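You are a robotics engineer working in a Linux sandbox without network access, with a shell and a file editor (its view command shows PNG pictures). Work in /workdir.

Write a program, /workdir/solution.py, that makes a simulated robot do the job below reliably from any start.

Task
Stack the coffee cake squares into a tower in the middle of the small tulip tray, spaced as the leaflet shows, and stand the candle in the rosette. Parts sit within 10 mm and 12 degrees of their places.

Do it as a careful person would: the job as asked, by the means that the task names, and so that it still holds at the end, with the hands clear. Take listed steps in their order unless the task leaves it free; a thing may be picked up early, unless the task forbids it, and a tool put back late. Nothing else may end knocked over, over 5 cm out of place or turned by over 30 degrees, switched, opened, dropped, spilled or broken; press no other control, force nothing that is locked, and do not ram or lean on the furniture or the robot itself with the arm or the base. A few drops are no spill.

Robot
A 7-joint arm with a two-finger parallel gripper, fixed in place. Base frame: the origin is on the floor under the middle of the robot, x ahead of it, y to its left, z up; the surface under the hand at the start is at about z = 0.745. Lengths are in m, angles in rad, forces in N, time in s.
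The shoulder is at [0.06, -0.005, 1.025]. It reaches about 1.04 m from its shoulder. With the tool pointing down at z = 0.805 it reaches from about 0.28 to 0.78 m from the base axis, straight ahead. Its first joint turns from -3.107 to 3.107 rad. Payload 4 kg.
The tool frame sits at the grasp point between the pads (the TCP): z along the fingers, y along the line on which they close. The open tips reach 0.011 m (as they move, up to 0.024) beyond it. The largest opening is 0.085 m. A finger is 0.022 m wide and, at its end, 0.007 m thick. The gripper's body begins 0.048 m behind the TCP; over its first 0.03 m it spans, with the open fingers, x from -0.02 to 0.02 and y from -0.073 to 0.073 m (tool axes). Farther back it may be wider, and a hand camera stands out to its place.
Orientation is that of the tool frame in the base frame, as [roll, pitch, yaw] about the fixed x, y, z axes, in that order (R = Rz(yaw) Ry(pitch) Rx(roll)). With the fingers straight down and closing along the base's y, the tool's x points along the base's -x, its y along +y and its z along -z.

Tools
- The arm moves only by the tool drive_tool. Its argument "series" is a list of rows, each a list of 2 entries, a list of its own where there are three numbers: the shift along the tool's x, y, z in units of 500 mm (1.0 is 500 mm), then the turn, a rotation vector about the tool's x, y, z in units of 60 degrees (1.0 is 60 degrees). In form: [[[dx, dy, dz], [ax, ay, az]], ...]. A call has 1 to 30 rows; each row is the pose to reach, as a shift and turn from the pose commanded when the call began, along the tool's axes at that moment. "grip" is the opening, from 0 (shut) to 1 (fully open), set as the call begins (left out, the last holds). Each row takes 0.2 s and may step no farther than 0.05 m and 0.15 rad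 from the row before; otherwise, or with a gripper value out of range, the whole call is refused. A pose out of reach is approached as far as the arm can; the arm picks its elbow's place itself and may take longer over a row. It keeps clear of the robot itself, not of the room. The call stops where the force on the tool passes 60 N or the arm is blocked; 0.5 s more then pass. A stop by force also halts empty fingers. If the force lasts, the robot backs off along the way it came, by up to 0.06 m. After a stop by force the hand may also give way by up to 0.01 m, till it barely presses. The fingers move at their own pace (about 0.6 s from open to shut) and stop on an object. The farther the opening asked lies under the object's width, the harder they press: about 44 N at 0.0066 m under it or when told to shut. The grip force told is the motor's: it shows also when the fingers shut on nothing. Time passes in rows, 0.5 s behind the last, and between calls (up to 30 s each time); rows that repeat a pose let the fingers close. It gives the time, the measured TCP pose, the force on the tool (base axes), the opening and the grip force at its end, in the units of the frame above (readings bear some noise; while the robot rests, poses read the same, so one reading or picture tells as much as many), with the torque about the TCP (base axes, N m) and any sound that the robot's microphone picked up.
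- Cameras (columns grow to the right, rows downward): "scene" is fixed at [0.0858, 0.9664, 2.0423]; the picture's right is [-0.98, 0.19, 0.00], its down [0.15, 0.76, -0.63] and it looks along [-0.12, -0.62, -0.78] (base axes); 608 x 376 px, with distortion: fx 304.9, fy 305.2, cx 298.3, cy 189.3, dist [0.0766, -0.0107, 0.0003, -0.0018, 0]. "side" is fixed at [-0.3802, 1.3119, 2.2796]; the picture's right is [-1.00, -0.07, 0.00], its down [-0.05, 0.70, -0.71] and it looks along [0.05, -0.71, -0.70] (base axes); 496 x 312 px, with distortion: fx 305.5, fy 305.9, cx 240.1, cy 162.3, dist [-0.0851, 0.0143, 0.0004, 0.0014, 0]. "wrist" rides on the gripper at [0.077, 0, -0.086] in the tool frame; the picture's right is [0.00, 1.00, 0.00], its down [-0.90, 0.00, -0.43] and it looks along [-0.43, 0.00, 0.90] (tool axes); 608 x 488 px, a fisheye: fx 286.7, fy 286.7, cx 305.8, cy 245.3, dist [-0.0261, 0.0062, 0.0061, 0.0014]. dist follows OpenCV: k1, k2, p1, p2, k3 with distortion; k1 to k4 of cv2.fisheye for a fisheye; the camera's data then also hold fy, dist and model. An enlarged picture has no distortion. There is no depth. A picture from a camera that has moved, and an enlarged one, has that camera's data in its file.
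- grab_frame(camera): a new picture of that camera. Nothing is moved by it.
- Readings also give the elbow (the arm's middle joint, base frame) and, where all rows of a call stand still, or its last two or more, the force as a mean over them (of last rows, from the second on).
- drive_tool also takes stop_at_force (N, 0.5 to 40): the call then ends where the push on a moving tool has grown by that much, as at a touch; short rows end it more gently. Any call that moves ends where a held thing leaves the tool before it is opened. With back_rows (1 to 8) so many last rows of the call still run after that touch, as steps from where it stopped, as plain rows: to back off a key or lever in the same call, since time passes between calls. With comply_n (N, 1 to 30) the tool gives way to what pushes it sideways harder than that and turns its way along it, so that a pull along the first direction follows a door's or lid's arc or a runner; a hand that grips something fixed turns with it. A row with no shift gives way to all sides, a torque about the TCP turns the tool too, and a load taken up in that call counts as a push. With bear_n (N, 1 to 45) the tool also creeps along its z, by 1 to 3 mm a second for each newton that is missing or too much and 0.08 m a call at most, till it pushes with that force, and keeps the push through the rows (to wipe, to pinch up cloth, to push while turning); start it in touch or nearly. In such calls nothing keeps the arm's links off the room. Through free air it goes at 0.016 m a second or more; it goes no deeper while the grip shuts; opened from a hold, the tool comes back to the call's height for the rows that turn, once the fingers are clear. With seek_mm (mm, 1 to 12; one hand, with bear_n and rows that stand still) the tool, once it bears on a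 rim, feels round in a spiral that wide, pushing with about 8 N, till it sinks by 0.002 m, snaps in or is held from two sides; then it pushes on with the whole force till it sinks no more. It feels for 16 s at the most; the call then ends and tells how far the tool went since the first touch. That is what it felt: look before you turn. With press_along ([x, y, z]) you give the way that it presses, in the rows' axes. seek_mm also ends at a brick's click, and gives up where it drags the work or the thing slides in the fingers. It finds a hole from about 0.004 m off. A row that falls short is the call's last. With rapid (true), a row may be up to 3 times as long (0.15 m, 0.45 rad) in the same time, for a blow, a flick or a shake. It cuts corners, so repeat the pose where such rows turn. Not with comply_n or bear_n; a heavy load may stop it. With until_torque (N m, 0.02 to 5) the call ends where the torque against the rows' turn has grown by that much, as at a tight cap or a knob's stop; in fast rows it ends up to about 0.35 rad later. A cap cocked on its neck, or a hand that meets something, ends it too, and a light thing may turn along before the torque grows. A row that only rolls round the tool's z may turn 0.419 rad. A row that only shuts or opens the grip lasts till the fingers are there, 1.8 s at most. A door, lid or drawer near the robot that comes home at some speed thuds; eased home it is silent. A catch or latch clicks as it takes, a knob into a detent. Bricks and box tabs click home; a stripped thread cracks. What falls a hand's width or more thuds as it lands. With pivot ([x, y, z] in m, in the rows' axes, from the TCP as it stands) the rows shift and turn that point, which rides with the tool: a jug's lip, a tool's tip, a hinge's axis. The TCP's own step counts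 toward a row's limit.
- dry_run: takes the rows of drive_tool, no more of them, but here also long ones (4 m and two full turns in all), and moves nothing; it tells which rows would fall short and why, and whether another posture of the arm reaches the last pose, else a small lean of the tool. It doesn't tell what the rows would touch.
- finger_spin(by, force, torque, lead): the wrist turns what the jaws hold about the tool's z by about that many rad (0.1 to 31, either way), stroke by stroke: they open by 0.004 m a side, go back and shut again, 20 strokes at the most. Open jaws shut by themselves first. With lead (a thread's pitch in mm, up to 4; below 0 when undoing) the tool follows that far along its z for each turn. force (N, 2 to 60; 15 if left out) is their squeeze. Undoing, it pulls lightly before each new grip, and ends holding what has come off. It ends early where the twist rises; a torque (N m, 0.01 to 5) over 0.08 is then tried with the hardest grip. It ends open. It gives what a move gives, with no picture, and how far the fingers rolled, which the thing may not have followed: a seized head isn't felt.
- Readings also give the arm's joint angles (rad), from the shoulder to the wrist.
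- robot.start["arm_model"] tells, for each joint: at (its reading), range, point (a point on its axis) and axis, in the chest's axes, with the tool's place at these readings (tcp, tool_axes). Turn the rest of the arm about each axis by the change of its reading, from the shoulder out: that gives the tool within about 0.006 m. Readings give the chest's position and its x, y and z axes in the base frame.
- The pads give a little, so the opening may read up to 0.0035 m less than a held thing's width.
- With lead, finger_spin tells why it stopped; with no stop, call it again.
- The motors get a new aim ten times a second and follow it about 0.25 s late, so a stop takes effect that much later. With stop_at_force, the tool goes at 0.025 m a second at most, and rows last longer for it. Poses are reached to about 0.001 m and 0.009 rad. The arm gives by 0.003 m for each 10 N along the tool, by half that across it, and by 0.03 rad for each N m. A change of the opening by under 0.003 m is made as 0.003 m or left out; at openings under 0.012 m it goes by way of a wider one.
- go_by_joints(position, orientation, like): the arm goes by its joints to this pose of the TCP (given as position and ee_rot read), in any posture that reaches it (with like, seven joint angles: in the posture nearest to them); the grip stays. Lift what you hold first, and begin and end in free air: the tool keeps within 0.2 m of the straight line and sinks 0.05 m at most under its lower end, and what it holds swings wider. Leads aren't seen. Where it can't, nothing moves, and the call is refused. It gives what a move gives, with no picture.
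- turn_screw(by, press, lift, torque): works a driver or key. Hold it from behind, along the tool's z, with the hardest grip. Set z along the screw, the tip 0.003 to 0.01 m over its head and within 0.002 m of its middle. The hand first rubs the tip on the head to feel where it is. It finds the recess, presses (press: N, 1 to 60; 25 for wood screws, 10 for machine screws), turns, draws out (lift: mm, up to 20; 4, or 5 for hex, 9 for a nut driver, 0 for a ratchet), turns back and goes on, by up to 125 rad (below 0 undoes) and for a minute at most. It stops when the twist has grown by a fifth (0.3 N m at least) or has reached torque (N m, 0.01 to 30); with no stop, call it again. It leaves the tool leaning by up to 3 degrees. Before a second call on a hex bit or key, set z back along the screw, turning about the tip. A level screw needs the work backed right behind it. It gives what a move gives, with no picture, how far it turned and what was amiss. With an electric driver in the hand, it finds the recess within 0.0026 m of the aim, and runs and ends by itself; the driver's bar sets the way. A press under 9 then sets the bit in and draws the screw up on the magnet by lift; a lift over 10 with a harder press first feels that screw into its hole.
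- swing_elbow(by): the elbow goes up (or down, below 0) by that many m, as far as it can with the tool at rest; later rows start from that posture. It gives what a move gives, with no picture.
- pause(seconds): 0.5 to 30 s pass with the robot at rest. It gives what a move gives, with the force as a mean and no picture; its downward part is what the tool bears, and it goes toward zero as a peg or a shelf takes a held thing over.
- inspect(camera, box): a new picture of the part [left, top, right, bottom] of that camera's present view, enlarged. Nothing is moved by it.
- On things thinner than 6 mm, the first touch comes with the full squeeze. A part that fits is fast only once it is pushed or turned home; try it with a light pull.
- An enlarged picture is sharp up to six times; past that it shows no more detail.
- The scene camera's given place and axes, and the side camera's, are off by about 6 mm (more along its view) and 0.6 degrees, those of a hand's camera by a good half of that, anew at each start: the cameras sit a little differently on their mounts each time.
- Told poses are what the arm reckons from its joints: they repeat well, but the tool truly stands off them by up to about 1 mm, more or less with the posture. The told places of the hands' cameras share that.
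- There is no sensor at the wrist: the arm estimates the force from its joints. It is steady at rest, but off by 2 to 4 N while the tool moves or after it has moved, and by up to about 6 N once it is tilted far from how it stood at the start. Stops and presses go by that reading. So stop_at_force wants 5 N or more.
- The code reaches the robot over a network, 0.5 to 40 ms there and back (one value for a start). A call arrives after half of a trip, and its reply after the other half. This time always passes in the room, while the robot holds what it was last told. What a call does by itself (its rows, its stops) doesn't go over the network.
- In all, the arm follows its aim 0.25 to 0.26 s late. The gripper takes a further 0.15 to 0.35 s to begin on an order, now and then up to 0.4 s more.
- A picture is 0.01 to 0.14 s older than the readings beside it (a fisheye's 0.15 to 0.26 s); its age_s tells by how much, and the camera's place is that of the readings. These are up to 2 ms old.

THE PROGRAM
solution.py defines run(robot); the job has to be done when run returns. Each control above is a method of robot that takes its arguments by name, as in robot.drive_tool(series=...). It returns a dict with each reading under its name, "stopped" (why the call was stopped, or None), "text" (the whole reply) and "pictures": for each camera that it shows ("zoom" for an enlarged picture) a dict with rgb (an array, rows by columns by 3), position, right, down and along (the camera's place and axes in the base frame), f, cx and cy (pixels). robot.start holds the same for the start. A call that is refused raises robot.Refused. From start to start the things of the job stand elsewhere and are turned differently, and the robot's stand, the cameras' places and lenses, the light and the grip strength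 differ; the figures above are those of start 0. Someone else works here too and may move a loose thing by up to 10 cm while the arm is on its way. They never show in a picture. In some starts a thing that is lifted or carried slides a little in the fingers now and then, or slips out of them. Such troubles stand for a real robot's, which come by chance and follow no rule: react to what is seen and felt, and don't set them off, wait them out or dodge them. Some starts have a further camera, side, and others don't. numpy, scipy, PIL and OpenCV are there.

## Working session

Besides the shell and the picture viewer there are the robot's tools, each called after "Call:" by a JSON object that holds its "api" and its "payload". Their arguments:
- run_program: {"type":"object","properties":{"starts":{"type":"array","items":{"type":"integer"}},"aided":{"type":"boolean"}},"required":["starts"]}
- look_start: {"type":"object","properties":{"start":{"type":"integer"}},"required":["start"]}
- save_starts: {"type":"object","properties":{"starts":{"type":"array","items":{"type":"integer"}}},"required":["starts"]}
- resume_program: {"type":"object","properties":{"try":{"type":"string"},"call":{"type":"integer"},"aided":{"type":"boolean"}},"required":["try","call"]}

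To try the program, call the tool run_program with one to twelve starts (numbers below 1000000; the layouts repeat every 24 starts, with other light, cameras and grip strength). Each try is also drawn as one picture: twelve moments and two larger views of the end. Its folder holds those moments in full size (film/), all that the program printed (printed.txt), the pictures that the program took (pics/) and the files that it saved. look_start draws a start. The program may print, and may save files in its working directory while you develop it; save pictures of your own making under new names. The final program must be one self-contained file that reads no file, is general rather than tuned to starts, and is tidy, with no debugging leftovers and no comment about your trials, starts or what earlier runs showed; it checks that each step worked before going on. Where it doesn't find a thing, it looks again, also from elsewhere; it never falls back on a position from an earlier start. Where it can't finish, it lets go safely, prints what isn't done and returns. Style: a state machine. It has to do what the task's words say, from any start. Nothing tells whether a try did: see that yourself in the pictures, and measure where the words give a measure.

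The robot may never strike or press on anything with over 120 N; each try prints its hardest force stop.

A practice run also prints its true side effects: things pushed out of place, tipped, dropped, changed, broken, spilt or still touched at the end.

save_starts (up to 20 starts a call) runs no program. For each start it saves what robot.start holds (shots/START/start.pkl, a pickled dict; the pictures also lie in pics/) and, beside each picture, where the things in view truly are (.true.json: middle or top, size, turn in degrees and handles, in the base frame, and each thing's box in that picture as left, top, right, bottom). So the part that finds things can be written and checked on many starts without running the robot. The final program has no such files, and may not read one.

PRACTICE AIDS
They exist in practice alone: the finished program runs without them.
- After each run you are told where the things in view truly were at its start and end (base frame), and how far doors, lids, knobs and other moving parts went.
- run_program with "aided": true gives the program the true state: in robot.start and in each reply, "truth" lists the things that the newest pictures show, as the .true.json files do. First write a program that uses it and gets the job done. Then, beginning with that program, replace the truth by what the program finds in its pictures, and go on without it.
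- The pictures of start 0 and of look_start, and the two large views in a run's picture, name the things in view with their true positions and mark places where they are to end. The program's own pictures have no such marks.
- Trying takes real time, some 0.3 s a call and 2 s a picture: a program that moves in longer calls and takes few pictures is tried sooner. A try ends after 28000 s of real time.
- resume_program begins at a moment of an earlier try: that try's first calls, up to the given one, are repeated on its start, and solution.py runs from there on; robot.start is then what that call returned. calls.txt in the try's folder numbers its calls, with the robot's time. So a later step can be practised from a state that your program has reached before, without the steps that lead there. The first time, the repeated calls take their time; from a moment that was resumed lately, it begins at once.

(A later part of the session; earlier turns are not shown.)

```bash
cd /workdir; ls; wc -l solution.py; cat src/[a-y]_*.py | diff - solution.py && echo same; ls runs | tail -15
```

```text
__pycache__
aided.py
alib.py
aug.py
build.sh
built.py
cand.py
carry.py
cases
cast.npy
cd.py
cls.py
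col.py
col2.py
cs.py
dbg1.py
dbg2.py
ds.py
ed.py
ev.py
ev2.py
exp.py
f21.py
gl.py
grips.py
hand.py
hand2.py
hole_dump.py
hole_ev.py
jt.py
lib.py
ls_.py
mkcases.py
mod.py
mounts.pkl
odd.py
ov.py
pics
plot.py
plot2.py
px.py
rep.py
replay.py
rim.py
rimfit.npy
rp.py
runs
samples.npy
sheet.py
shots
simcand.py
simplan.py
solution.py
src
src_bak1
src_bak2
src_bak3
src_bak4
src_bak5
st.py
start0
stats.npy
stats.py
t1.py
t10.py
t11.py
t12.py
t13.py
t14.py
t15.py
t16.py
t17.py
t2.py
t3.py
t4.py
t5.py
t6.py
t7.py
t8.py
t9.py
tools_dump.py
v
vw.py
1645 solution.py
same
042_start126
042_start2105
042_start2106
043_start5016
043_start5017
043_start5018
043_start5019
043_start5020
043_start5021
043_start5022
043_start5023
043_start5024
043_start5025
043_start5026
043_start5027
```

View /workdir/runs/043_start5026/film.png

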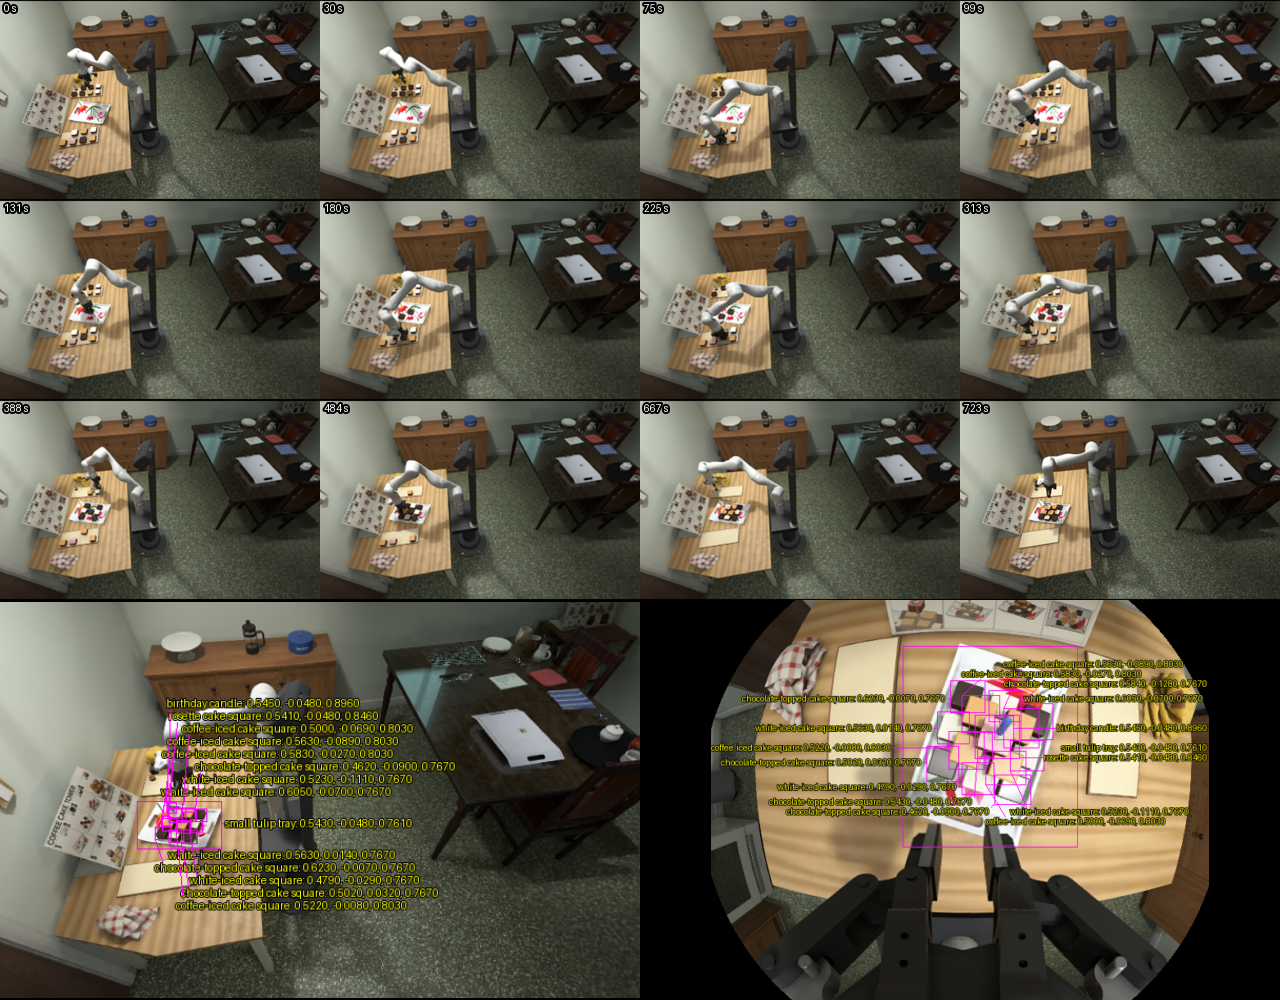

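Call:
{"api": "run_program", "payload": {"starts": [5028,5029,5030,5031,5032,5033,5034,5035,5036,5037,5038,5039], "aided": false}}

```text
start 5028: the program ran to its end; ended at 612 s after 461 calls; force stops 0; side effects: none; picture: runs/044_start5028/film.png
truly, at the start (base frame, m): small tulip tray middle [0.595, -0.063, 0.761], turned -89.0 degrees; chocolate-topped cake square middle [0.646, -0.286, 0.773], turned -88.0 degrees; white-iced cake square middle [0.489, -0.4, 0.773], turned 162.0 degrees; white-iced cake square middle [0.655, 0.164, 0.773], turned -91.0 degrees; white-iced cake square middle [0.486, -0.287, 0.773], turned -83.0 degrees; chocolate-topped cake square middle [0.566, -0.368, 0.773], turned -84.0 degrees; chocolate-topped cake square middle [0.726, -0.285, 0.773], turned -85.0 degrees; white-iced cake square middle [0.495, 0.164, 0.773], turned -91.0 degrees; chocolate-topped cake square middle [0.571, 0.256, 0.773], turned -73.0 degrees; chocolate-topped cake square middle [0.646, -0.368, 0.773], turned -87.0 degrees; coffee-iced cake square middle [0.593, 0.153, 0.773], turned -90.0 degrees; coffee-iced cake square middle [0.495, 0.246, 0.773], turned -89.0 degrees; coffee-iced cake square middle [0.735, 0.246, 0.773], turned -93.0 degrees; coffee-iced cake square middle [0.566, -0.286, 0.773], turned -84.0 degrees; rosette cake square middle [0.655, 0.246, 0.78], turned -96.0 degrees; birthday candle middle [0.726, -0.367, 0.798], turned -90.0 degrees
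truly, at the end (base frame, m): small tulip tray middle [0.595, -0.063, 0.761], turned -89.0 degrees; chocolate-topped cake square middle [0.66, -0.126, 0.767], turned -89.0 degrees; white-iced cake square middle [0.659, -0.062, 0.767], turned -179.0 degrees; white-iced cake square middle [0.596, -0.129, 0.767], turned -89.0 degrees; white-iced cake square middle [0.53, -0.063, 0.767], turned -179.0 degrees; chocolate-topped cake square middle [0.532, -0.129, 0.767], turned -89.0 degrees; chocolate-topped cake square middle [0.529, -0.001, 0.767], turned -179.0 degrees; white-iced cake square middle [0.594, 0.002, 0.767], turned -89.0 degrees; chocolate-topped cake square middle [0.595, -0.063, 0.767], turned -89.0 degrees; chocolate-topped cake square middle [0.657, 0.002, 0.767], turned -89.0 degrees; coffee-iced cake square middle [0.626, -0.03, 0.803], turned 91.0 degrees; coffee-iced cake square middle [0.627, -0.094, 0.803], turned -89.0 degrees; coffee-iced cake square middle [0.561, -0.032, 0.803], turned -178.0 degrees; coffee-iced cake square middle [0.563, -0.095, 0.803], turned -89.0 degrees; rosette cake square middle [0.595, -0.064, 0.846], turned -89.0 degrees; birthday candle middle [0.595, -0.065, 0.897], turned 32.0 degrees
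Done: the tower stands and the candle is in the rosette.

start 5029: the program ran to its end; ended at 635 s after 472 calls; force stops 0; side effects: none; picture: runs/044_start5029/film.png
truly, at the start (base frame, m): small tulip tray middle [0.58, -0.06, 0.761], turned -90.0 degrees; chocolate-topped cake square middle [0.655, -0.284, 0.773], turned -88.0 degrees; white-iced cake square middle [0.495, -0.366, 0.773], turned -94.0 degrees; white-iced cake square middle [0.655, 0.164, 0.773], turned -91.0 degrees; white-iced cake square middle [0.495, -0.284, 0.773], turned -83.0 degrees; chocolate-topped cake square middle [0.575, -0.366, 0.773], turned -84.0 degrees; chocolate-topped cake square middle [0.735, -0.284, 0.773], turned -85.0 degrees; white-iced cake square middle [0.495, 0.164, 0.773], turned -91.0 degrees; chocolate-topped cake square middle [0.575, 0.246, 0.773], turned -90.0 degrees; chocolate-topped cake square middle [0.655, -0.366, 0.773], turned -88.0 degrees; coffee-iced cake square middle [0.575, 0.164, 0.773], turned -96.0 degrees; coffee-iced cake square middle [0.495, 0.246, 0.773], turned -89.0 degrees; coffee-iced cake square middle [0.735, 0.246, 0.773], turned -93.0 degrees; coffee-iced cake square middle [0.575, -0.284, 0.773], turned -85.0 degrees; rosette cake square middle [0.646, 0.271, 0.78], turned -136.0 degrees; birthday candle middle [0.735, -0.366, 0.798], turned -90.0 degrees
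truly, at the end (base frame, m): small tulip tray middle [0.58, -0.06, 0.761], turned -90.0 degrees; chocolate-topped cake square middle [0.644, -0.124, 0.767], turned -90.0 degrees; white-iced cake square middle [0.645, -0.059, 0.767], turned -180.0 degrees; white-iced cake square middle [0.579, -0.127, 0.767], turned -90.0 degrees; white-iced cake square middle [0.513, -0.059, 0.767], turned -180.0 degrees; chocolate-topped cake square middle [0.516, -0.125, 0.767], turned -90.0 degrees; chocolate-topped cake square middle [0.515, 0.003, 0.767], turned -180.0 degrees; white-iced cake square middle [0.579, 0.005, 0.767], turned -90.0 degrees; chocolate-topped cake square middle [0.579, -0.061, 0.767], turned -90.0 degrees; chocolate-topped cake square middle [0.643, 0.003, 0.767], turned -90.0 degrees; coffee-iced cake square middle [0.611, -0.092, 0.803], turned -90.0 degrees; coffee-iced cake square middle [0.547, -0.093, 0.803], turned -90.0 degrees; coffee-iced cake square middle [0.547, -0.027, 0.803], turned -89.0 degrees; coffee-iced cake square middle [0.612, -0.028, 0.803], turned -180.0 degrees; rosette cake square middle [0.579, -0.061, 0.846], turned 180.0 degrees; birthday candle middle [0.582, -0.06, 0.896], turned 119.0 degrees
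Done: the tower stands and the candle is in the rosette.

start 5030: the program ran to its end; ended at 668 s after 500 calls; force stops 0; side effects: none; picture: runs/044_start5030/film.png
truly, at the start (base frame, m): small tulip tray middle [0.58, -0.06, 0.761], turned -90.0 degrees; chocolate-topped cake square middle [0.659, -0.275, 0.773], turned -58.0 degrees; white-iced cake square middle [0.535, -0.454, 0.763], turned -171.0 degrees; white-iced cake square middle [0.655, 0.164, 0.773], turned -91.0 degrees; white-iced cake square middle [0.495, -0.284, 0.773], turned -83.0 degrees; chocolate-topped cake square middle [0.575, -0.366, 0.773], turned -84.0 degrees; chocolate-topped cake square middle [0.735, -0.284, 0.773], turned -85.0 degrees; white-iced cake square middle [0.495, 0.164, 0.773], turned -91.0 degrees; chocolate-topped cake square middle [0.575, 0.246, 0.773], turned -90.0 degrees; chocolate-topped cake square middle [0.655, -0.366, 0.773], turned -88.0 degrees; coffee-iced cake square middle [0.575, 0.164, 0.773], turned -96.0 degrees; coffee-iced cake square middle [0.495, 0.246, 0.773], turned -89.0 degrees; coffee-iced cake square middle [0.735, 0.246, 0.773], turned -93.0 degrees; coffee-iced cake square middle [0.575, -0.284, 0.773], turned -85.0 degrees; rosette cake square middle [0.655, 0.246, 0.78], turned -96.0 degrees; birthday candle middle [0.735, -0.366, 0.798], turned -90.0 degrees
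truly, at the end (base frame, m): small tulip tray middle [0.58, -0.06, 0.761], turned -90.0 degrees; chocolate-topped cake square middle [0.643, -0.123, 0.767], turned -1.0 degrees; white-iced cake square middle [0.645, -0.058, 0.767], turned -180.0 degrees; white-iced cake square middle [0.579, -0.126, 0.767], turned -90.0 degrees; white-iced cake square middle [0.513, -0.059, 0.767], turned -180.0 degrees; chocolate-topped cake square middle [0.516, -0.125, 0.767], turned -90.0 degrees; chocolate-topped cake square middle [0.515, 0.003, 0.767], turned 180.0 degrees; white-iced cake square middle [0.579, 0.006, 0.767], turned -90.0 degrees; chocolate-topped cake square middle [0.579, -0.059, 0.767], turned -91.0 degrees; chocolate-topped cake square middle [0.643, 0.004, 0.767], turned -90.0 degrees; coffee-iced cake square middle [0.611, -0.091, 0.803], turned -90.0 degrees; coffee-iced cake square middle [0.548, -0.092, 0.803], turned -90.0 degrees; coffee-iced cake square middle [0.546, -0.029, 0.803], turned 1.0 degrees; coffee-iced cake square middle [0.612, -0.026, 0.803], turned -179.0 degrees; rosette cake square middle [0.579, -0.06, 0.846], turned -90.0 degrees; birthday candle middle [0.581, -0.059, 0.896], turned 117.0 degrees
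approach: the chocolate square is not where it was expected
Done: the tower stands and the candle is in the rosette.

start 5031: the program ran to its end; ended at 669 s after 492 calls; force stops 0; side effects: none; picture: runs/044_start5031/film.png
truly, at the start (base frame, m): small tulip tray middle [0.541, -0.084, 0.761], turned 6.0 degrees; chocolate-topped cake square middle [0.655, -0.284, 0.773], turned -88.0 degrees; white-iced cake square middle [0.495, -0.366, 0.773], turned -94.0 degrees; white-iced cake square middle [0.648, 0.165, 0.773], turned -93.0 degrees; white-iced cake square middle [0.495, -0.284, 0.773], turned -83.0 degrees; chocolate-topped cake square middle [0.561, -0.367, 0.773], turned -178.0 degrees; chocolate-topped cake square middle [0.735, -0.284, 0.773], turned -85.0 degrees; white-iced cake square middle [0.489, 0.17, 0.773], turned -93.0 degrees; chocolate-topped cake square middle [0.571, 0.249, 0.773], turned -92.0 degrees; chocolate-topped cake square middle [0.655, -0.366, 0.773], turned -88.0 degrees; coffee-iced cake square middle [0.568, 0.167, 0.773], turned -98.0 degrees; coffee-iced cake square middle [0.491, 0.252, 0.773], turned -91.0 degrees; coffee-iced cake square middle [0.731, 0.244, 0.773], turned -95.0 degrees; coffee-iced cake square middle [0.575, -0.284, 0.773], turned -85.0 degrees; rosette cake square middle [0.651, 0.247, 0.78], turned -98.0 degrees; birthday candle middle [0.735, -0.366, 0.798], turned -90.0 degrees
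truly, at the end (base frame, m): small tulip tray middle [0.541, -0.084, 0.761], turned 6.0 degrees; chocolate-topped cake square middle [0.539, -0.085, 0.767], turned -84.0 degrees; white-iced cake square middle [0.531, -0.019, 0.767], turned -83.0 degrees; white-iced cake square middle [0.606, -0.075, 0.767], turned -173.0 degrees; white-iced cake square middle [0.546, -0.15, 0.767], turned -83.0 degrees; chocolate-topped cake square middle [0.595, -0.013, 0.767], turned -174.0 degrees; chocolate-topped cake square middle [0.484, -0.155, 0.767], turned 97.0 degrees; white-iced cake square middle [0.476, -0.091, 0.767], turned -84.0 degrees; chocolate-topped cake square middle [0.61, -0.141, 0.767], turned -173.0 degrees; chocolate-topped cake square middle [0.47, -0.026, 0.767], turned -174.0 degrees; coffee-iced cake square middle [0.567, -0.049, 0.803], turned -83.0 degrees; coffee-iced cake square middle [0.576, -0.111, 0.803], turned -174.0 degrees; coffee-iced cake square middle [0.512, -0.122, 0.803], turned -83.0 degrees; coffee-iced cake square middle [0.504, -0.057, 0.803], turned -84.0 degrees; rosette cake square middle [0.537, -0.084, 0.846], turned -84.0 degrees; birthday candle middle [0.54, -0.083, 0.896], turned 86.0 degrees
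approach: the arm was stopped (stopped in row 1: the force on the tool changed by as much as was asked; the commanded pose now lies on the row's line, as far along as the tool got)
Done: the tower stands and the candle is in the rosette.

start 5032: the program ran to its end; ended at 737 s after 543 calls; force stops 0; side effects: none; picture: runs/044_start5032/film.png
truly, at the start (base frame, m): small tulip tray middle [0.58, -0.06, 0.761], turned -90.0 degrees; chocolate-topped cake square middle [0.655, -0.284, 0.773], turned -88.0 degrees; white-iced cake square middle [0.513, -0.444, 0.763], turned -21.0 degrees; white-iced cake square middle [0.655, 0.164, 0.773], turned -91.0 degrees; white-iced cake square middle [0.495, -0.284, 0.773], turned -83.0 degrees; chocolate-topped cake square middle [0.575, -0.366, 0.773], turned -84.0 degrees; chocolate-topped cake square middle [0.735, -0.284, 0.773], turned -85.0 degrees; white-iced cake square middle [0.495, 0.164, 0.773], turned -91.0 degrees; chocolate-topped cake square middle [0.575, 0.246, 0.773], turned -90.0 degrees; chocolate-topped cake square middle [0.655, -0.366, 0.773], turned -88.0 degrees; coffee-iced cake square middle [0.566, 0.16, 0.773], turned 51.0 degrees; coffee-iced cake square middle [0.495, 0.246, 0.773], turned -89.0 degrees; coffee-iced cake square middle [0.735, 0.246, 0.773], turned -93.0 degrees; coffee-iced cake square middle [0.575, -0.284, 0.773], turned -85.0 degrees; rosette cake square middle [0.641, 0.265, 0.78], turned 101.0 degrees; birthday candle middle [0.735, -0.366, 0.798], turned -90.0 degrees
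truly, at the end (base frame, m): small tulip tray middle [0.58, -0.06, 0.761], turned -90.0 degrees; chocolate-topped cake square middle [0.643, -0.124, 0.767], turned -91.0 degrees; white-iced cake square middle [0.646, -0.058, 0.767], turned -90.0 degrees; white-iced cake square middle [0.578, -0.125, 0.767], turned -90.0 degrees; white-iced cake square middle [0.515, -0.059, 0.767], turned -90.0 degrees; chocolate-topped cake square middle [0.514, -0.123, 0.767], turned -90.0 degrees; chocolate-topped cake square middle [0.515, 0.005, 0.767], turned -180.0 degrees; white-iced cake square middle [0.58, 0.007, 0.767], turned -90.0 degrees; chocolate-topped cake square middle [0.578, -0.06, 0.767], turned -90.0 degrees; chocolate-topped cake square middle [0.643, 0.004, 0.767], turned -90.0 degrees; coffee-iced cake square middle [0.61, -0.091, 0.803], turned 0.0 degrees; coffee-iced cake square middle [0.612, -0.027, 0.803], turned 91.0 degrees; coffee-iced cake square middle [0.547, -0.026, 0.803], turned -91.0 degrees; coffee-iced cake square middle [0.547, -0.091, 0.803], turned -90.0 degrees; rosette cake square middle [0.578, -0.059, 0.846], turned 91.0 degrees; birthday candle middle [0.581, -0.057, 0.896], turned 122.0 degrees
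grip: the coffee square slipped out of the fingers
grip: the coffee square slipped out of the fingers
approach: the coffee square is not where it was expected
Done: the tower stands and the candle is in the rosette.

start 5033: the program ran to its end; ended at 617 s after 468 calls; force stops 0; side effects: none; picture: runs/044_start5033/film.png
truly, at the start (base frame, m): small tulip tray middle [0.584, 0.027, 0.761], turned -88.0 degrees; chocolate-topped cake square middle [0.647, -0.196, 0.773], turned -88.0 degrees; white-iced cake square middle [0.488, -0.278, 0.773], turned -94.0 degrees; white-iced cake square middle [0.653, 0.269, 0.773], turned -88.0 degrees; white-iced cake square middle [0.487, -0.196, 0.773], turned -83.0 degrees; chocolate-topped cake square middle [0.568, -0.278, 0.773], turned -84.0 degrees; chocolate-topped cake square middle [0.727, -0.195, 0.773], turned -85.0 degrees; white-iced cake square middle [0.493, 0.262, 0.773], turned -89.0 degrees; chocolate-topped cake square middle [0.569, 0.347, 0.773], turned -87.0 degrees; chocolate-topped cake square middle [0.648, -0.278, 0.773], turned -87.0 degrees; coffee-iced cake square middle [0.573, 0.266, 0.773], turned -93.0 degrees; coffee-iced cake square middle [0.489, 0.344, 0.773], turned -86.0 degrees; coffee-iced cake square middle [0.729, 0.355, 0.773], turned -90.0 degrees; coffee-iced cake square middle [0.567, -0.196, 0.773], turned -84.0 degrees; rosette cake square middle [0.649, 0.351, 0.78], turned -93.0 degrees; birthday candle middle [0.728, -0.277, 0.798], turned -90.0 degrees
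truly, at the end (base frame, m): small tulip tray middle [0.584, 0.027, 0.761], turned -88.0 degrees; chocolate-topped cake square middle [0.583, 0.026, 0.767], turned -88.0 degrees; white-iced cake square middle [0.58, 0.093, 0.767], turned -88.0 degrees; white-iced cake square middle [0.585, -0.039, 0.767], turned -88.0 degrees; white-iced cake square middle [0.518, 0.022, 0.767], turned 2.0 degrees; chocolate-topped cake square middle [0.644, 0.093, 0.767], turned -88.0 degrees; chocolate-topped cake square middle [0.516, 0.089, 0.767], turned 2.0 degrees; white-iced cake square middle [0.65, 0.028, 0.767], turned 2.0 degrees; chocolate-topped cake square middle [0.522, -0.04, 0.767], turned -87.0 degrees; chocolate-topped cake square middle [0.649, -0.035, 0.767], turned -88.0 degrees; coffee-iced cake square middle [0.552, -0.007, 0.803], turned -87.0 degrees; coffee-iced cake square middle [0.615, 0.058, 0.803], turned 2.0 degrees; coffee-iced cake square middle [0.549, 0.06, 0.803], turned 92.0 degrees; coffee-iced cake square middle [0.616, -0.005, 0.803], turned -88.0 degrees; rosette cake square middle [0.583, 0.026, 0.846], turned -88.0 degrees; birthday candle middle [0.586, 0.026, 0.896], turned 153.0 degrees
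Done: the tower stands and the candle is in the rosette.

start 5034: the program ran to its end; ended at 658 s after 493 calls; force stops 0; side effects: none; picture: runs/044_start5034/film.png
truly, at the start (base frame, m): small tulip tray middle [0.58, 0.04, 0.761], turned -90.0 degrees; chocolate-topped cake square middle [0.655, -0.184, 0.773], turned -88.0 degrees; white-iced cake square middle [0.497, -0.281, 0.773], turned 156.0 degrees; white-iced cake square middle [0.654, 0.264, 0.773], turned -91.0 degrees; white-iced cake square middle [0.495, -0.184, 0.773], turned -83.0 degrees; chocolate-topped cake square middle [0.575, -0.266, 0.773], turned -84.0 degrees; chocolate-topped cake square middle [0.735, -0.184, 0.773], turned -85.0 degrees; white-iced cake square middle [0.494, 0.266, 0.773], turned -92.0 degrees; chocolate-topped cake square middle [0.574, 0.347, 0.773], turned -91.0 degrees; chocolate-topped cake square middle [0.655, -0.266, 0.773], turned -88.0 degrees; coffee-iced cake square middle [0.574, 0.265, 0.773], turned -97.0 degrees; coffee-iced cake square middle [0.494, 0.348, 0.773], turned -90.0 degrees; coffee-iced cake square middle [0.734, 0.346, 0.773], turned -94.0 degrees; coffee-iced cake square middle [0.575, -0.184, 0.773], turned -85.0 degrees; rosette cake square middle [0.654, 0.346, 0.78], turned -97.0 degrees; candle board middle [0.615, -0.225, 0.759], turned -90.0 degrees
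truly, at the end (base frame, m): small tulip tray middle [0.58, 0.04, 0.761], turned -90.0 degrees; chocolate-topped cake square middle [0.578, 0.041, 0.767], turned -90.0 degrees; white-iced cake square middle [0.577, -0.025, 0.767], turned 180.0 degrees; white-iced cake square middle [0.578, 0.108, 0.767], turned -90.0 degrees; white-iced cake square middle [0.641, 0.04, 0.767], turned -90.0 degrees; chocolate-topped cake square middle [0.514, -0.023, 0.767], turned -90.0 degrees; chocolate-topped cake square middle [0.514, 0.105, 0.767], turned 0.0 degrees; white-iced cake square middle [0.512, 0.039, 0.767], turned -1.0 degrees; chocolate-topped cake square middle [0.642, 0.104, 0.767], turned -90.0 degrees; chocolate-topped cake square middle [0.641, -0.024, 0.767], turned -90.0 degrees; coffee-iced cake square middle [0.545, 0.009, 0.803], turned -90.0 degrees; coffee-iced cake square middle [0.611, 0.07, 0.803], turned -1.0 degrees; coffee-iced cake square middle [0.546, 0.075, 0.803], turned 90.0 degrees; coffee-iced cake square middle [0.61, 0.008, 0.803], turned -90.0 degrees; rosette cake square middle [0.578, 0.04, 0.846], turned -90.0 degrees; birthday candle middle [0.581, 0.041, 0.896], turned 140.0 degrees
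approach: the chocolate square is not where it was expected
Done: the tower stands and the candle is in the rosette.

start 5035: the program ran to its end; ended at 611 s after 472 calls; force stops 0; side effects: none; picture: runs/044_start5035/film.png
truly, at the start (base frame, m): small tulip tray middle [0.59, -0.063, 0.761], turned -89.0 degrees; chocolate-topped cake square middle [0.655, -0.284, 0.773], turned -88.0 degrees; white-iced cake square middle [0.495, -0.366, 0.773], turned -94.0 degrees; white-iced cake square middle [0.655, 0.164, 0.773], turned -91.0 degrees; white-iced cake square middle [0.495, -0.284, 0.773], turned -83.0 degrees; chocolate-topped cake square middle [0.575, -0.366, 0.773], turned -84.0 degrees; chocolate-topped cake square middle [0.735, -0.284, 0.773], turned -85.0 degrees; white-iced cake square middle [0.495, 0.164, 0.773], turned -91.0 degrees; chocolate-topped cake square middle [0.575, 0.246, 0.773], turned -90.0 degrees; chocolate-topped cake square middle [0.655, -0.366, 0.773], turned -88.0 degrees; coffee-iced cake square middle [0.575, 0.164, 0.773], turned -96.0 degrees; coffee-iced cake square middle [0.495, 0.246, 0.773], turned -89.0 degrees; coffee-iced cake square middle [0.735, 0.246, 0.773], turned -93.0 degrees; coffee-iced cake square middle [0.575, -0.284, 0.773], turned -85.0 degrees; rosette cake square middle [0.655, 0.246, 0.78], turned -96.0 degrees; birthday candle middle [0.735, -0.366, 0.798], turned -90.0 degrees
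truly, at the end (base frame, m): small tulip tray middle [0.59, -0.063, 0.761], turned -89.0 degrees; chocolate-topped cake square middle [0.654, -0.127, 0.767], turned -89.0 degrees; white-iced cake square middle [0.656, -0.062, 0.767], turned -179.0 degrees; white-iced cake square middle [0.59, -0.13, 0.767], turned -89.0 degrees; white-iced cake square middle [0.524, -0.064, 0.767], turned -89.0 degrees; chocolate-topped cake square middle [0.527, -0.128, 0.767], turned -89.0 degrees; chocolate-topped cake square middle [0.524, -0.001, 0.767], turned -179.0 degrees; white-iced cake square middle [0.588, 0.003, 0.767], turned -89.0 degrees; chocolate-topped cake square middle [0.589, -0.063, 0.767], turned -90.0 degrees; chocolate-topped cake square middle [0.653, 0.001, 0.767], turned -89.0 degrees; coffee-iced cake square middle [0.622, -0.095, 0.803], turned -90.0 degrees; coffee-iced cake square middle [0.558, -0.096, 0.803], turned -90.0 degrees; coffee-iced cake square middle [0.558, -0.03, 0.803], turned -90.0 degrees; coffee-iced cake square middle [0.621, -0.03, 0.803], turned -179.0 degrees; rosette cake square middle [0.59, -0.064, 0.846], turned -89.0 degrees; birthday candle middle [0.589, -0.062, 0.897], turned 27.0 degrees
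Done: the tower stands and the candle is in the rosette.

start 5036: the program ran to its end; ended at 615 s after 472 calls; force stops 0; side effects: none; picture: runs/044_start5036/film.png
truly, at the start (base frame, m): small tulip tray middle [0.598, -0.065, 0.761], turned -91.0 degrees; chocolate-topped cake square middle [0.655, -0.284, 0.773], turned -88.0 degrees; white-iced cake square middle [0.495, -0.366, 0.773], turned -94.0 degrees; white-iced cake square middle [0.655, 0.164, 0.773], turned -91.0 degrees; white-iced cake square middle [0.495, -0.284, 0.773], turned -83.0 degrees; chocolate-topped cake square middle [0.575, -0.366, 0.773], turned -84.0 degrees; chocolate-topped cake square middle [0.735, -0.284, 0.773], turned -85.0 degrees; white-iced cake square middle [0.495, 0.164, 0.773], turned -91.0 degrees; chocolate-topped cake square middle [0.575, 0.246, 0.773], turned -90.0 degrees; chocolate-topped cake square middle [0.655, -0.366, 0.773], turned -88.0 degrees; coffee-iced cake square middle [0.575, 0.164, 0.773], turned -96.0 degrees; coffee-iced cake square middle [0.495, 0.246, 0.773], turned -89.0 degrees; coffee-iced cake square middle [0.735, 0.246, 0.773], turned -93.0 degrees; coffee-iced cake square middle [0.575, -0.284, 0.773], turned -85.0 degrees; rosette cake square middle [0.655, 0.246, 0.78], turned -96.0 degrees; birthday candle middle [0.735, -0.366, 0.798], turned -90.0 degrees
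truly, at the end (base frame, m): small tulip tray middle [0.598, -0.065, 0.761], turned -91.0 degrees; chocolate-topped cake square middle [0.663, -0.004, 0.767], turned -1.0 degrees; white-iced cake square middle [0.533, -0.063, 0.767], turned 178.0 degrees; white-iced cake square middle [0.599, 0.0, 0.767], turned -91.0 degrees; white-iced cake square middle [0.661, -0.067, 0.767], turned -91.0 degrees; chocolate-topped cake square middle [0.535, 0.001, 0.767], turned -91.0 degrees; chocolate-topped cake square middle [0.661, -0.131, 0.767], turned -91.0 degrees; white-iced cake square middle [0.596, -0.132, 0.767], turned -91.0 degrees; chocolate-topped cake square middle [0.598, -0.065, 0.767], turned -92.0 degrees; chocolate-topped cake square middle [0.533, -0.128, 0.767], turned -91.0 degrees; coffee-iced cake square middle [0.565, -0.033, 0.803], turned -91.0 degrees; coffee-iced cake square middle [0.629, -0.034, 0.803], turned -92.0 degrees; coffee-iced cake square middle [0.629, -0.101, 0.803], turned -91.0 degrees; coffee-iced cake square middle [0.565, -0.095, 0.803], turned -91.0 degrees; rosette cake square middle [0.598, -0.065, 0.846], turned -91.0 degrees; birthday candle middle [0.601, -0.066, 0.896], turned 26.0 degrees
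Done: the tower stands and the candle is in the rosette.

start 5037: the program ran to its end; ended at 633 s after 470 calls; force stops 0; side effects: none; picture: runs/044_start5037/film.png
truly, at the start (base frame, m): small tulip tray middle [0.58, -0.017, 0.761], turned -90.0 degrees; chocolate-topped cake square middle [0.655, -0.234, 0.773], turned -88.0 degrees; white-iced cake square middle [0.495, -0.316, 0.773], turned -94.0 degrees; white-iced cake square middle [0.655, 0.214, 0.773], turned -91.0 degrees; white-iced cake square middle [0.495, -0.234, 0.773], turned -83.0 degrees; chocolate-topped cake square middle [0.575, -0.316, 0.773], turned -84.0 degrees; chocolate-topped cake square middle [0.735, -0.234, 0.773], turned -85.0 degrees; white-iced cake square middle [0.495, 0.214, 0.773], turned -92.0 degrees; chocolate-topped cake square middle [0.575, 0.296, 0.773], turned -90.0 degrees; chocolate-topped cake square middle [0.655, -0.316, 0.773], turned -88.0 degrees; coffee-iced cake square middle [0.575, 0.214, 0.773], turned -96.0 degrees; coffee-iced cake square middle [0.495, 0.296, 0.773], turned -89.0 degrees; coffee-iced cake square middle [0.735, 0.296, 0.773], turned -93.0 degrees; coffee-iced cake square middle [0.575, -0.234, 0.773], turned -85.0 degrees; rosette cake square middle [0.655, 0.296, 0.78], turned -96.0 degrees; birthday candle middle [0.735, -0.316, 0.798], turned -90.0 degrees
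truly, at the end (base frame, m): small tulip tray middle [0.58, -0.017, 0.761], turned -90.0 degrees; chocolate-topped cake square middle [0.514, -0.081, 0.767], turned 0.0 degrees; white-iced cake square middle [0.646, -0.016, 0.767], turned 179.0 degrees; white-iced cake square middle [0.578, -0.084, 0.767], turned -90.0 degrees; white-iced cake square middle [0.514, -0.016, 0.767], turned -91.0 degrees; chocolate-topped cake square middle [0.644, -0.082, 0.767], turned -90.0 degrees; chocolate-topped cake square middle [0.515, 0.046, 0.767], turned 180.0 degrees; white-iced cake square middle [0.579, 0.048, 0.767], turned -89.0 degrees; chocolate-topped cake square middle [0.579, -0.018, 0.767], turned -90.0 degrees; chocolate-topped cake square middle [0.643, 0.046, 0.767], turned -90.0 degrees; coffee-iced cake square middle [0.61, -0.049, 0.803], turned -90.0 degrees; coffee-iced cake square middle [0.548, -0.05, 0.803], turned -91.0 degrees; coffee-iced cake square middle [0.548, 0.016, 0.803], turned -90.0 degrees; coffee-iced cake square middle [0.612, 0.014, 0.803], turned 89.0 degrees; rosette cake square middle [0.579, -0.018, 0.846], turned -90.0 degrees; birthday candle middle [0.577, -0.016, 0.896], turned 94.0 degrees
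Done: the tower stands and the candle is in the rosette.

start 5038: the program ran to its end; ended at 625 s after 471 calls; force stops 0; side effects: none; picture: runs/044_start5038/film.png
truly, at the start (base frame, m): small tulip tray middle [0.59, -0.059, 0.761], turned -87.0 degrees; chocolate-topped cake square middle [0.655, -0.284, 0.773], turned -88.0 degrees; white-iced cake square middle [0.495, -0.366, 0.773], turned -94.0 degrees; white-iced cake square middle [0.655, 0.164, 0.773], turned -91.0 degrees; white-iced cake square middle [0.495, -0.284, 0.773], turned -83.0 degrees; chocolate-topped cake square middle [0.575, -0.366, 0.773], turned -84.0 degrees; chocolate-topped cake square middle [0.735, -0.284, 0.773], turned -85.0 degrees; white-iced cake square middle [0.485, 0.166, 0.773], turned 84.0 degrees; chocolate-topped cake square middle [0.575, 0.246, 0.773], turned -90.0 degrees; chocolate-topped cake square middle [0.655, -0.366, 0.773], turned -88.0 degrees; coffee-iced cake square middle [0.575, 0.164, 0.773], turned -96.0 degrees; coffee-iced cake square middle [0.495, 0.246, 0.773], turned -89.0 degrees; coffee-iced cake square middle [0.735, 0.246, 0.773], turned -93.0 degrees; coffee-iced cake square middle [0.575, -0.284, 0.773], turned -85.0 degrees; rosette cake square middle [0.655, 0.246, 0.78], turned -96.0 degrees; birthday candle middle [0.735, -0.366, 0.798], turned -90.0 degrees
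truly, at the end (base frame, m): small tulip tray middle [0.59, -0.059, 0.761], turned -87.0 degrees; chocolate-topped cake square middle [0.656, -0.12, 0.767], turned -87.0 degrees; white-iced cake square middle [0.587, 0.007, 0.767], turned -87.0 degrees; white-iced cake square middle [0.525, -0.061, 0.767], turned 92.0 degrees; white-iced cake square middle [0.653, -0.056, 0.767], turned -87.0 degrees; chocolate-topped cake square middle [0.529, -0.126, 0.767], turned -87.0 degrees; chocolate-topped cake square middle [0.522, 0.002, 0.767], turned -177.0 degrees; white-iced cake square middle [0.592, -0.125, 0.767], turned 94.0 degrees; chocolate-topped cake square middle [0.59, -0.06, 0.767], turned -87.0 degrees; chocolate-topped cake square middle [0.65, 0.008, 0.767], turned -87.0 degrees; coffee-iced cake square middle [0.623, -0.089, 0.803], turned -87.0 degrees; coffee-iced cake square middle [0.559, -0.092, 0.803], turned -87.0 degrees; coffee-iced cake square middle [0.556, -0.026, 0.803], turned -87.0 degrees; coffee-iced cake square middle [0.62, -0.024, 0.803], turned -177.0 degrees; rosette cake square middle [0.59, -0.059, 0.846], turned -86.0 degrees; birthday candle middle [0.587, -0.057, 0.896], turned 22.0 degrees
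Done: the tower stands and the candle is in the rosette.

start 5039: the program ran to its end; ended at 629 s after 471 calls; force stops 0; side effects: none; picture: runs/044_start5039/film.png
truly, at the start (base frame, m): small tulip tray middle [0.594, 0.04, 0.761], turned -90.0 degrees; chocolate-topped cake square middle [0.655, -0.184, 0.773], turned -88.0 degrees; white-iced cake square middle [0.495, -0.266, 0.773], turned -94.0 degrees; white-iced cake square middle [0.655, 0.264, 0.773], turned -91.0 degrees; white-iced cake square middle [0.495, -0.184, 0.773], turned -83.0 degrees; chocolate-topped cake square middle [0.575, -0.266, 0.773], turned -84.0 degrees; chocolate-topped cake square middle [0.735, -0.184, 0.773], turned -85.0 degrees; white-iced cake square middle [0.495, 0.264, 0.773], turned -91.0 degrees; chocolate-topped cake square middle [0.575, 0.346, 0.773], turned -90.0 degrees; chocolate-topped cake square middle [0.655, -0.266, 0.773], turned -88.0 degrees; coffee-iced cake square middle [0.575, 0.264, 0.773], turned -96.0 degrees; coffee-iced cake square middle [0.471, 0.343, 0.773], turned 97.0 degrees; coffee-iced cake square middle [0.735, 0.346, 0.773], turned -93.0 degrees; coffee-iced cake square middle [0.575, -0.184, 0.773], turned -85.0 degrees; rosette cake square middle [0.655, 0.346, 0.78], turned -96.0 degrees; birthday candle middle [0.735, -0.266, 0.798], turned -90.0 degrees
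truly, at the end (base frame, m): small tulip tray middle [0.594, 0.04, 0.761], turned -90.0 degrees; chocolate-topped cake square middle [0.593, 0.04, 0.767], turned -90.0 degrees; white-iced cake square middle [0.594, 0.107, 0.767], turned -90.0 degrees; white-iced cake square middle [0.593, -0.025, 0.767], turned -90.0 degrees; white-iced cake square middle [0.66, 0.04, 0.767], turned 0.0 degrees; chocolate-topped cake square middle [0.53, -0.024, 0.767], turned -89.0 degrees; chocolate-topped cake square middle [0.529, 0.104, 0.767], turned 1.0 degrees; white-iced cake square middle [0.528, 0.039, 0.767], turned 0.0 degrees; chocolate-topped cake square middle [0.658, 0.104, 0.767], turned -90.0 degrees; chocolate-topped cake square middle [0.658, -0.024, 0.767], turned -90.0 degrees; coffee-iced cake square middle [0.626, 0.071, 0.803], turned 0.0 degrees; coffee-iced cake square middle [0.562, 0.009, 0.803], turned 90.0 degrees; coffee-iced cake square middle [0.559, 0.072, 0.803], turned 0.0 degrees; coffee-iced cake square middle [0.625, 0.009, 0.803], turned -90.0 degrees; rosette cake square middle [0.594, 0.042, 0.846], turned -90.0 degrees; birthday candle middle [0.592, 0.039, 0.896], turned 168.0 degrees
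Done: the tower stands and the candle is in the rosette.
```

```bash
cd /workdir; cat src/[a-y]_*.py | diff - solution.py && echo same; ls runs/044_start5031 runs/043_start5016; echo; for d in runs/043_* runs/044_*; do echo "== $d"; cat $d/printed.txt | cut -c1-200; done; echo; grep -n -i "stop" runs/044_start5031/calls.txt | grep -v stop_at_force | head; head -5 runs/044_start5031/calls.txt | cut -c1-250
```

```text
same
runs/043_start5016:
calls.txt
film.png
printed.txt
solution.py

runs/044_start5031:
calls.txt
film
film.png
pics
printed.txt
solution.py

== runs/043_start5016
approach: the chocolate square is not where it was expected
Done: the tower stands and the candle is in the rosette.
== runs/043_start5017
Done: the tower stands and the candle is in the rosette.
== runs/043_start5018
Done: the tower stands and the candle is in the rosette.
== runs/043_start5019
Done: the tower stands and the candle is in the rosette.
== runs/043_start5020
Done: the tower stands and the candle is in the rosette.
== runs/043_start5021
approach: the white square is not where it was expected
grip: the coffee square slipped out of the fingers
Done: the tower stands and the candle is in the rosette.
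== runs/043_start5022
Done: the tower stands and the candle is in the rosette.
== runs/043_start5023
lower: the coffee square slipped out of the fingers
lower: the arm was stopped (stopped in row 10: the force on the tool changed by as much as was asked; the commanded pose now lies on the row's line, as far along as the tool got)
Done: the tower stands and the candle is in the rosette.
== runs/043_start5024
Done: the tower stands and the candle is in the rosette.
== runs/043_start5025
approach: the coffee square is not where it was expected
Done: the tower stands and the candle is in the rosette.
== runs/043_start5026
carry: the chocolate square slipped out of the fingers
grip: the chocolate square slipped out of the fingers
Done: the tower stands and the candle is in the rosette.
== runs/043_start5027
approach: the chocolate square is not where it was expected
Done: the tower stands and the candle is in the rosette.
== runs/044_start5028
Done: the tower stands and the candle is in the rosette.
== runs/044_start5029
Done: the tower stands and the candle is in the rosette.
== runs/044_start5030
approach: the chocolate square is not where it was expected
Done: the tower stands and the candle is in the rosette.
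== runs/044_start5031
approach: the arm was stopped (stopped in row 1: the force on the tool changed by as much as was asked; the commanded pose now lies on the row's line, as far along as the tool got)
Done: the tower stands and the candle is in the rosette.
== runs/044_start5032
grip: the coffee square slipped out of the fingers
grip: the coffee square slipped out of the fingers
approach: the coffee square is not where it was expected
Done: the tower stands and the candle is in the rosette.
== runs/044_start5033
Done: the tower stands and the candle is in the rosette.
== runs/044_start5034
approach: the chocolate square is not where it was expected
Done: the tower stands and the candle is in the rosette.
== runs/044_start5035
Done: the tower stands and the candle is in the rosette.
== runs/044_start5036
Done: the tower stands and the candle is in the rosette.
== runs/044_start5037
Done: the tower stands and the candle is in the rosette.
== runs/044_start5038
Done: the tower stands and the candle is in the rosette.
== runs/044_start5039
Done: the tower stands and the candle is in the rosette.

1 7.7 s go_by_joints
2 9.0 s drive_tool
3 9.0 s grab_frame
4 14.9 s drive_tool
5 15.8 s drive_tool
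```

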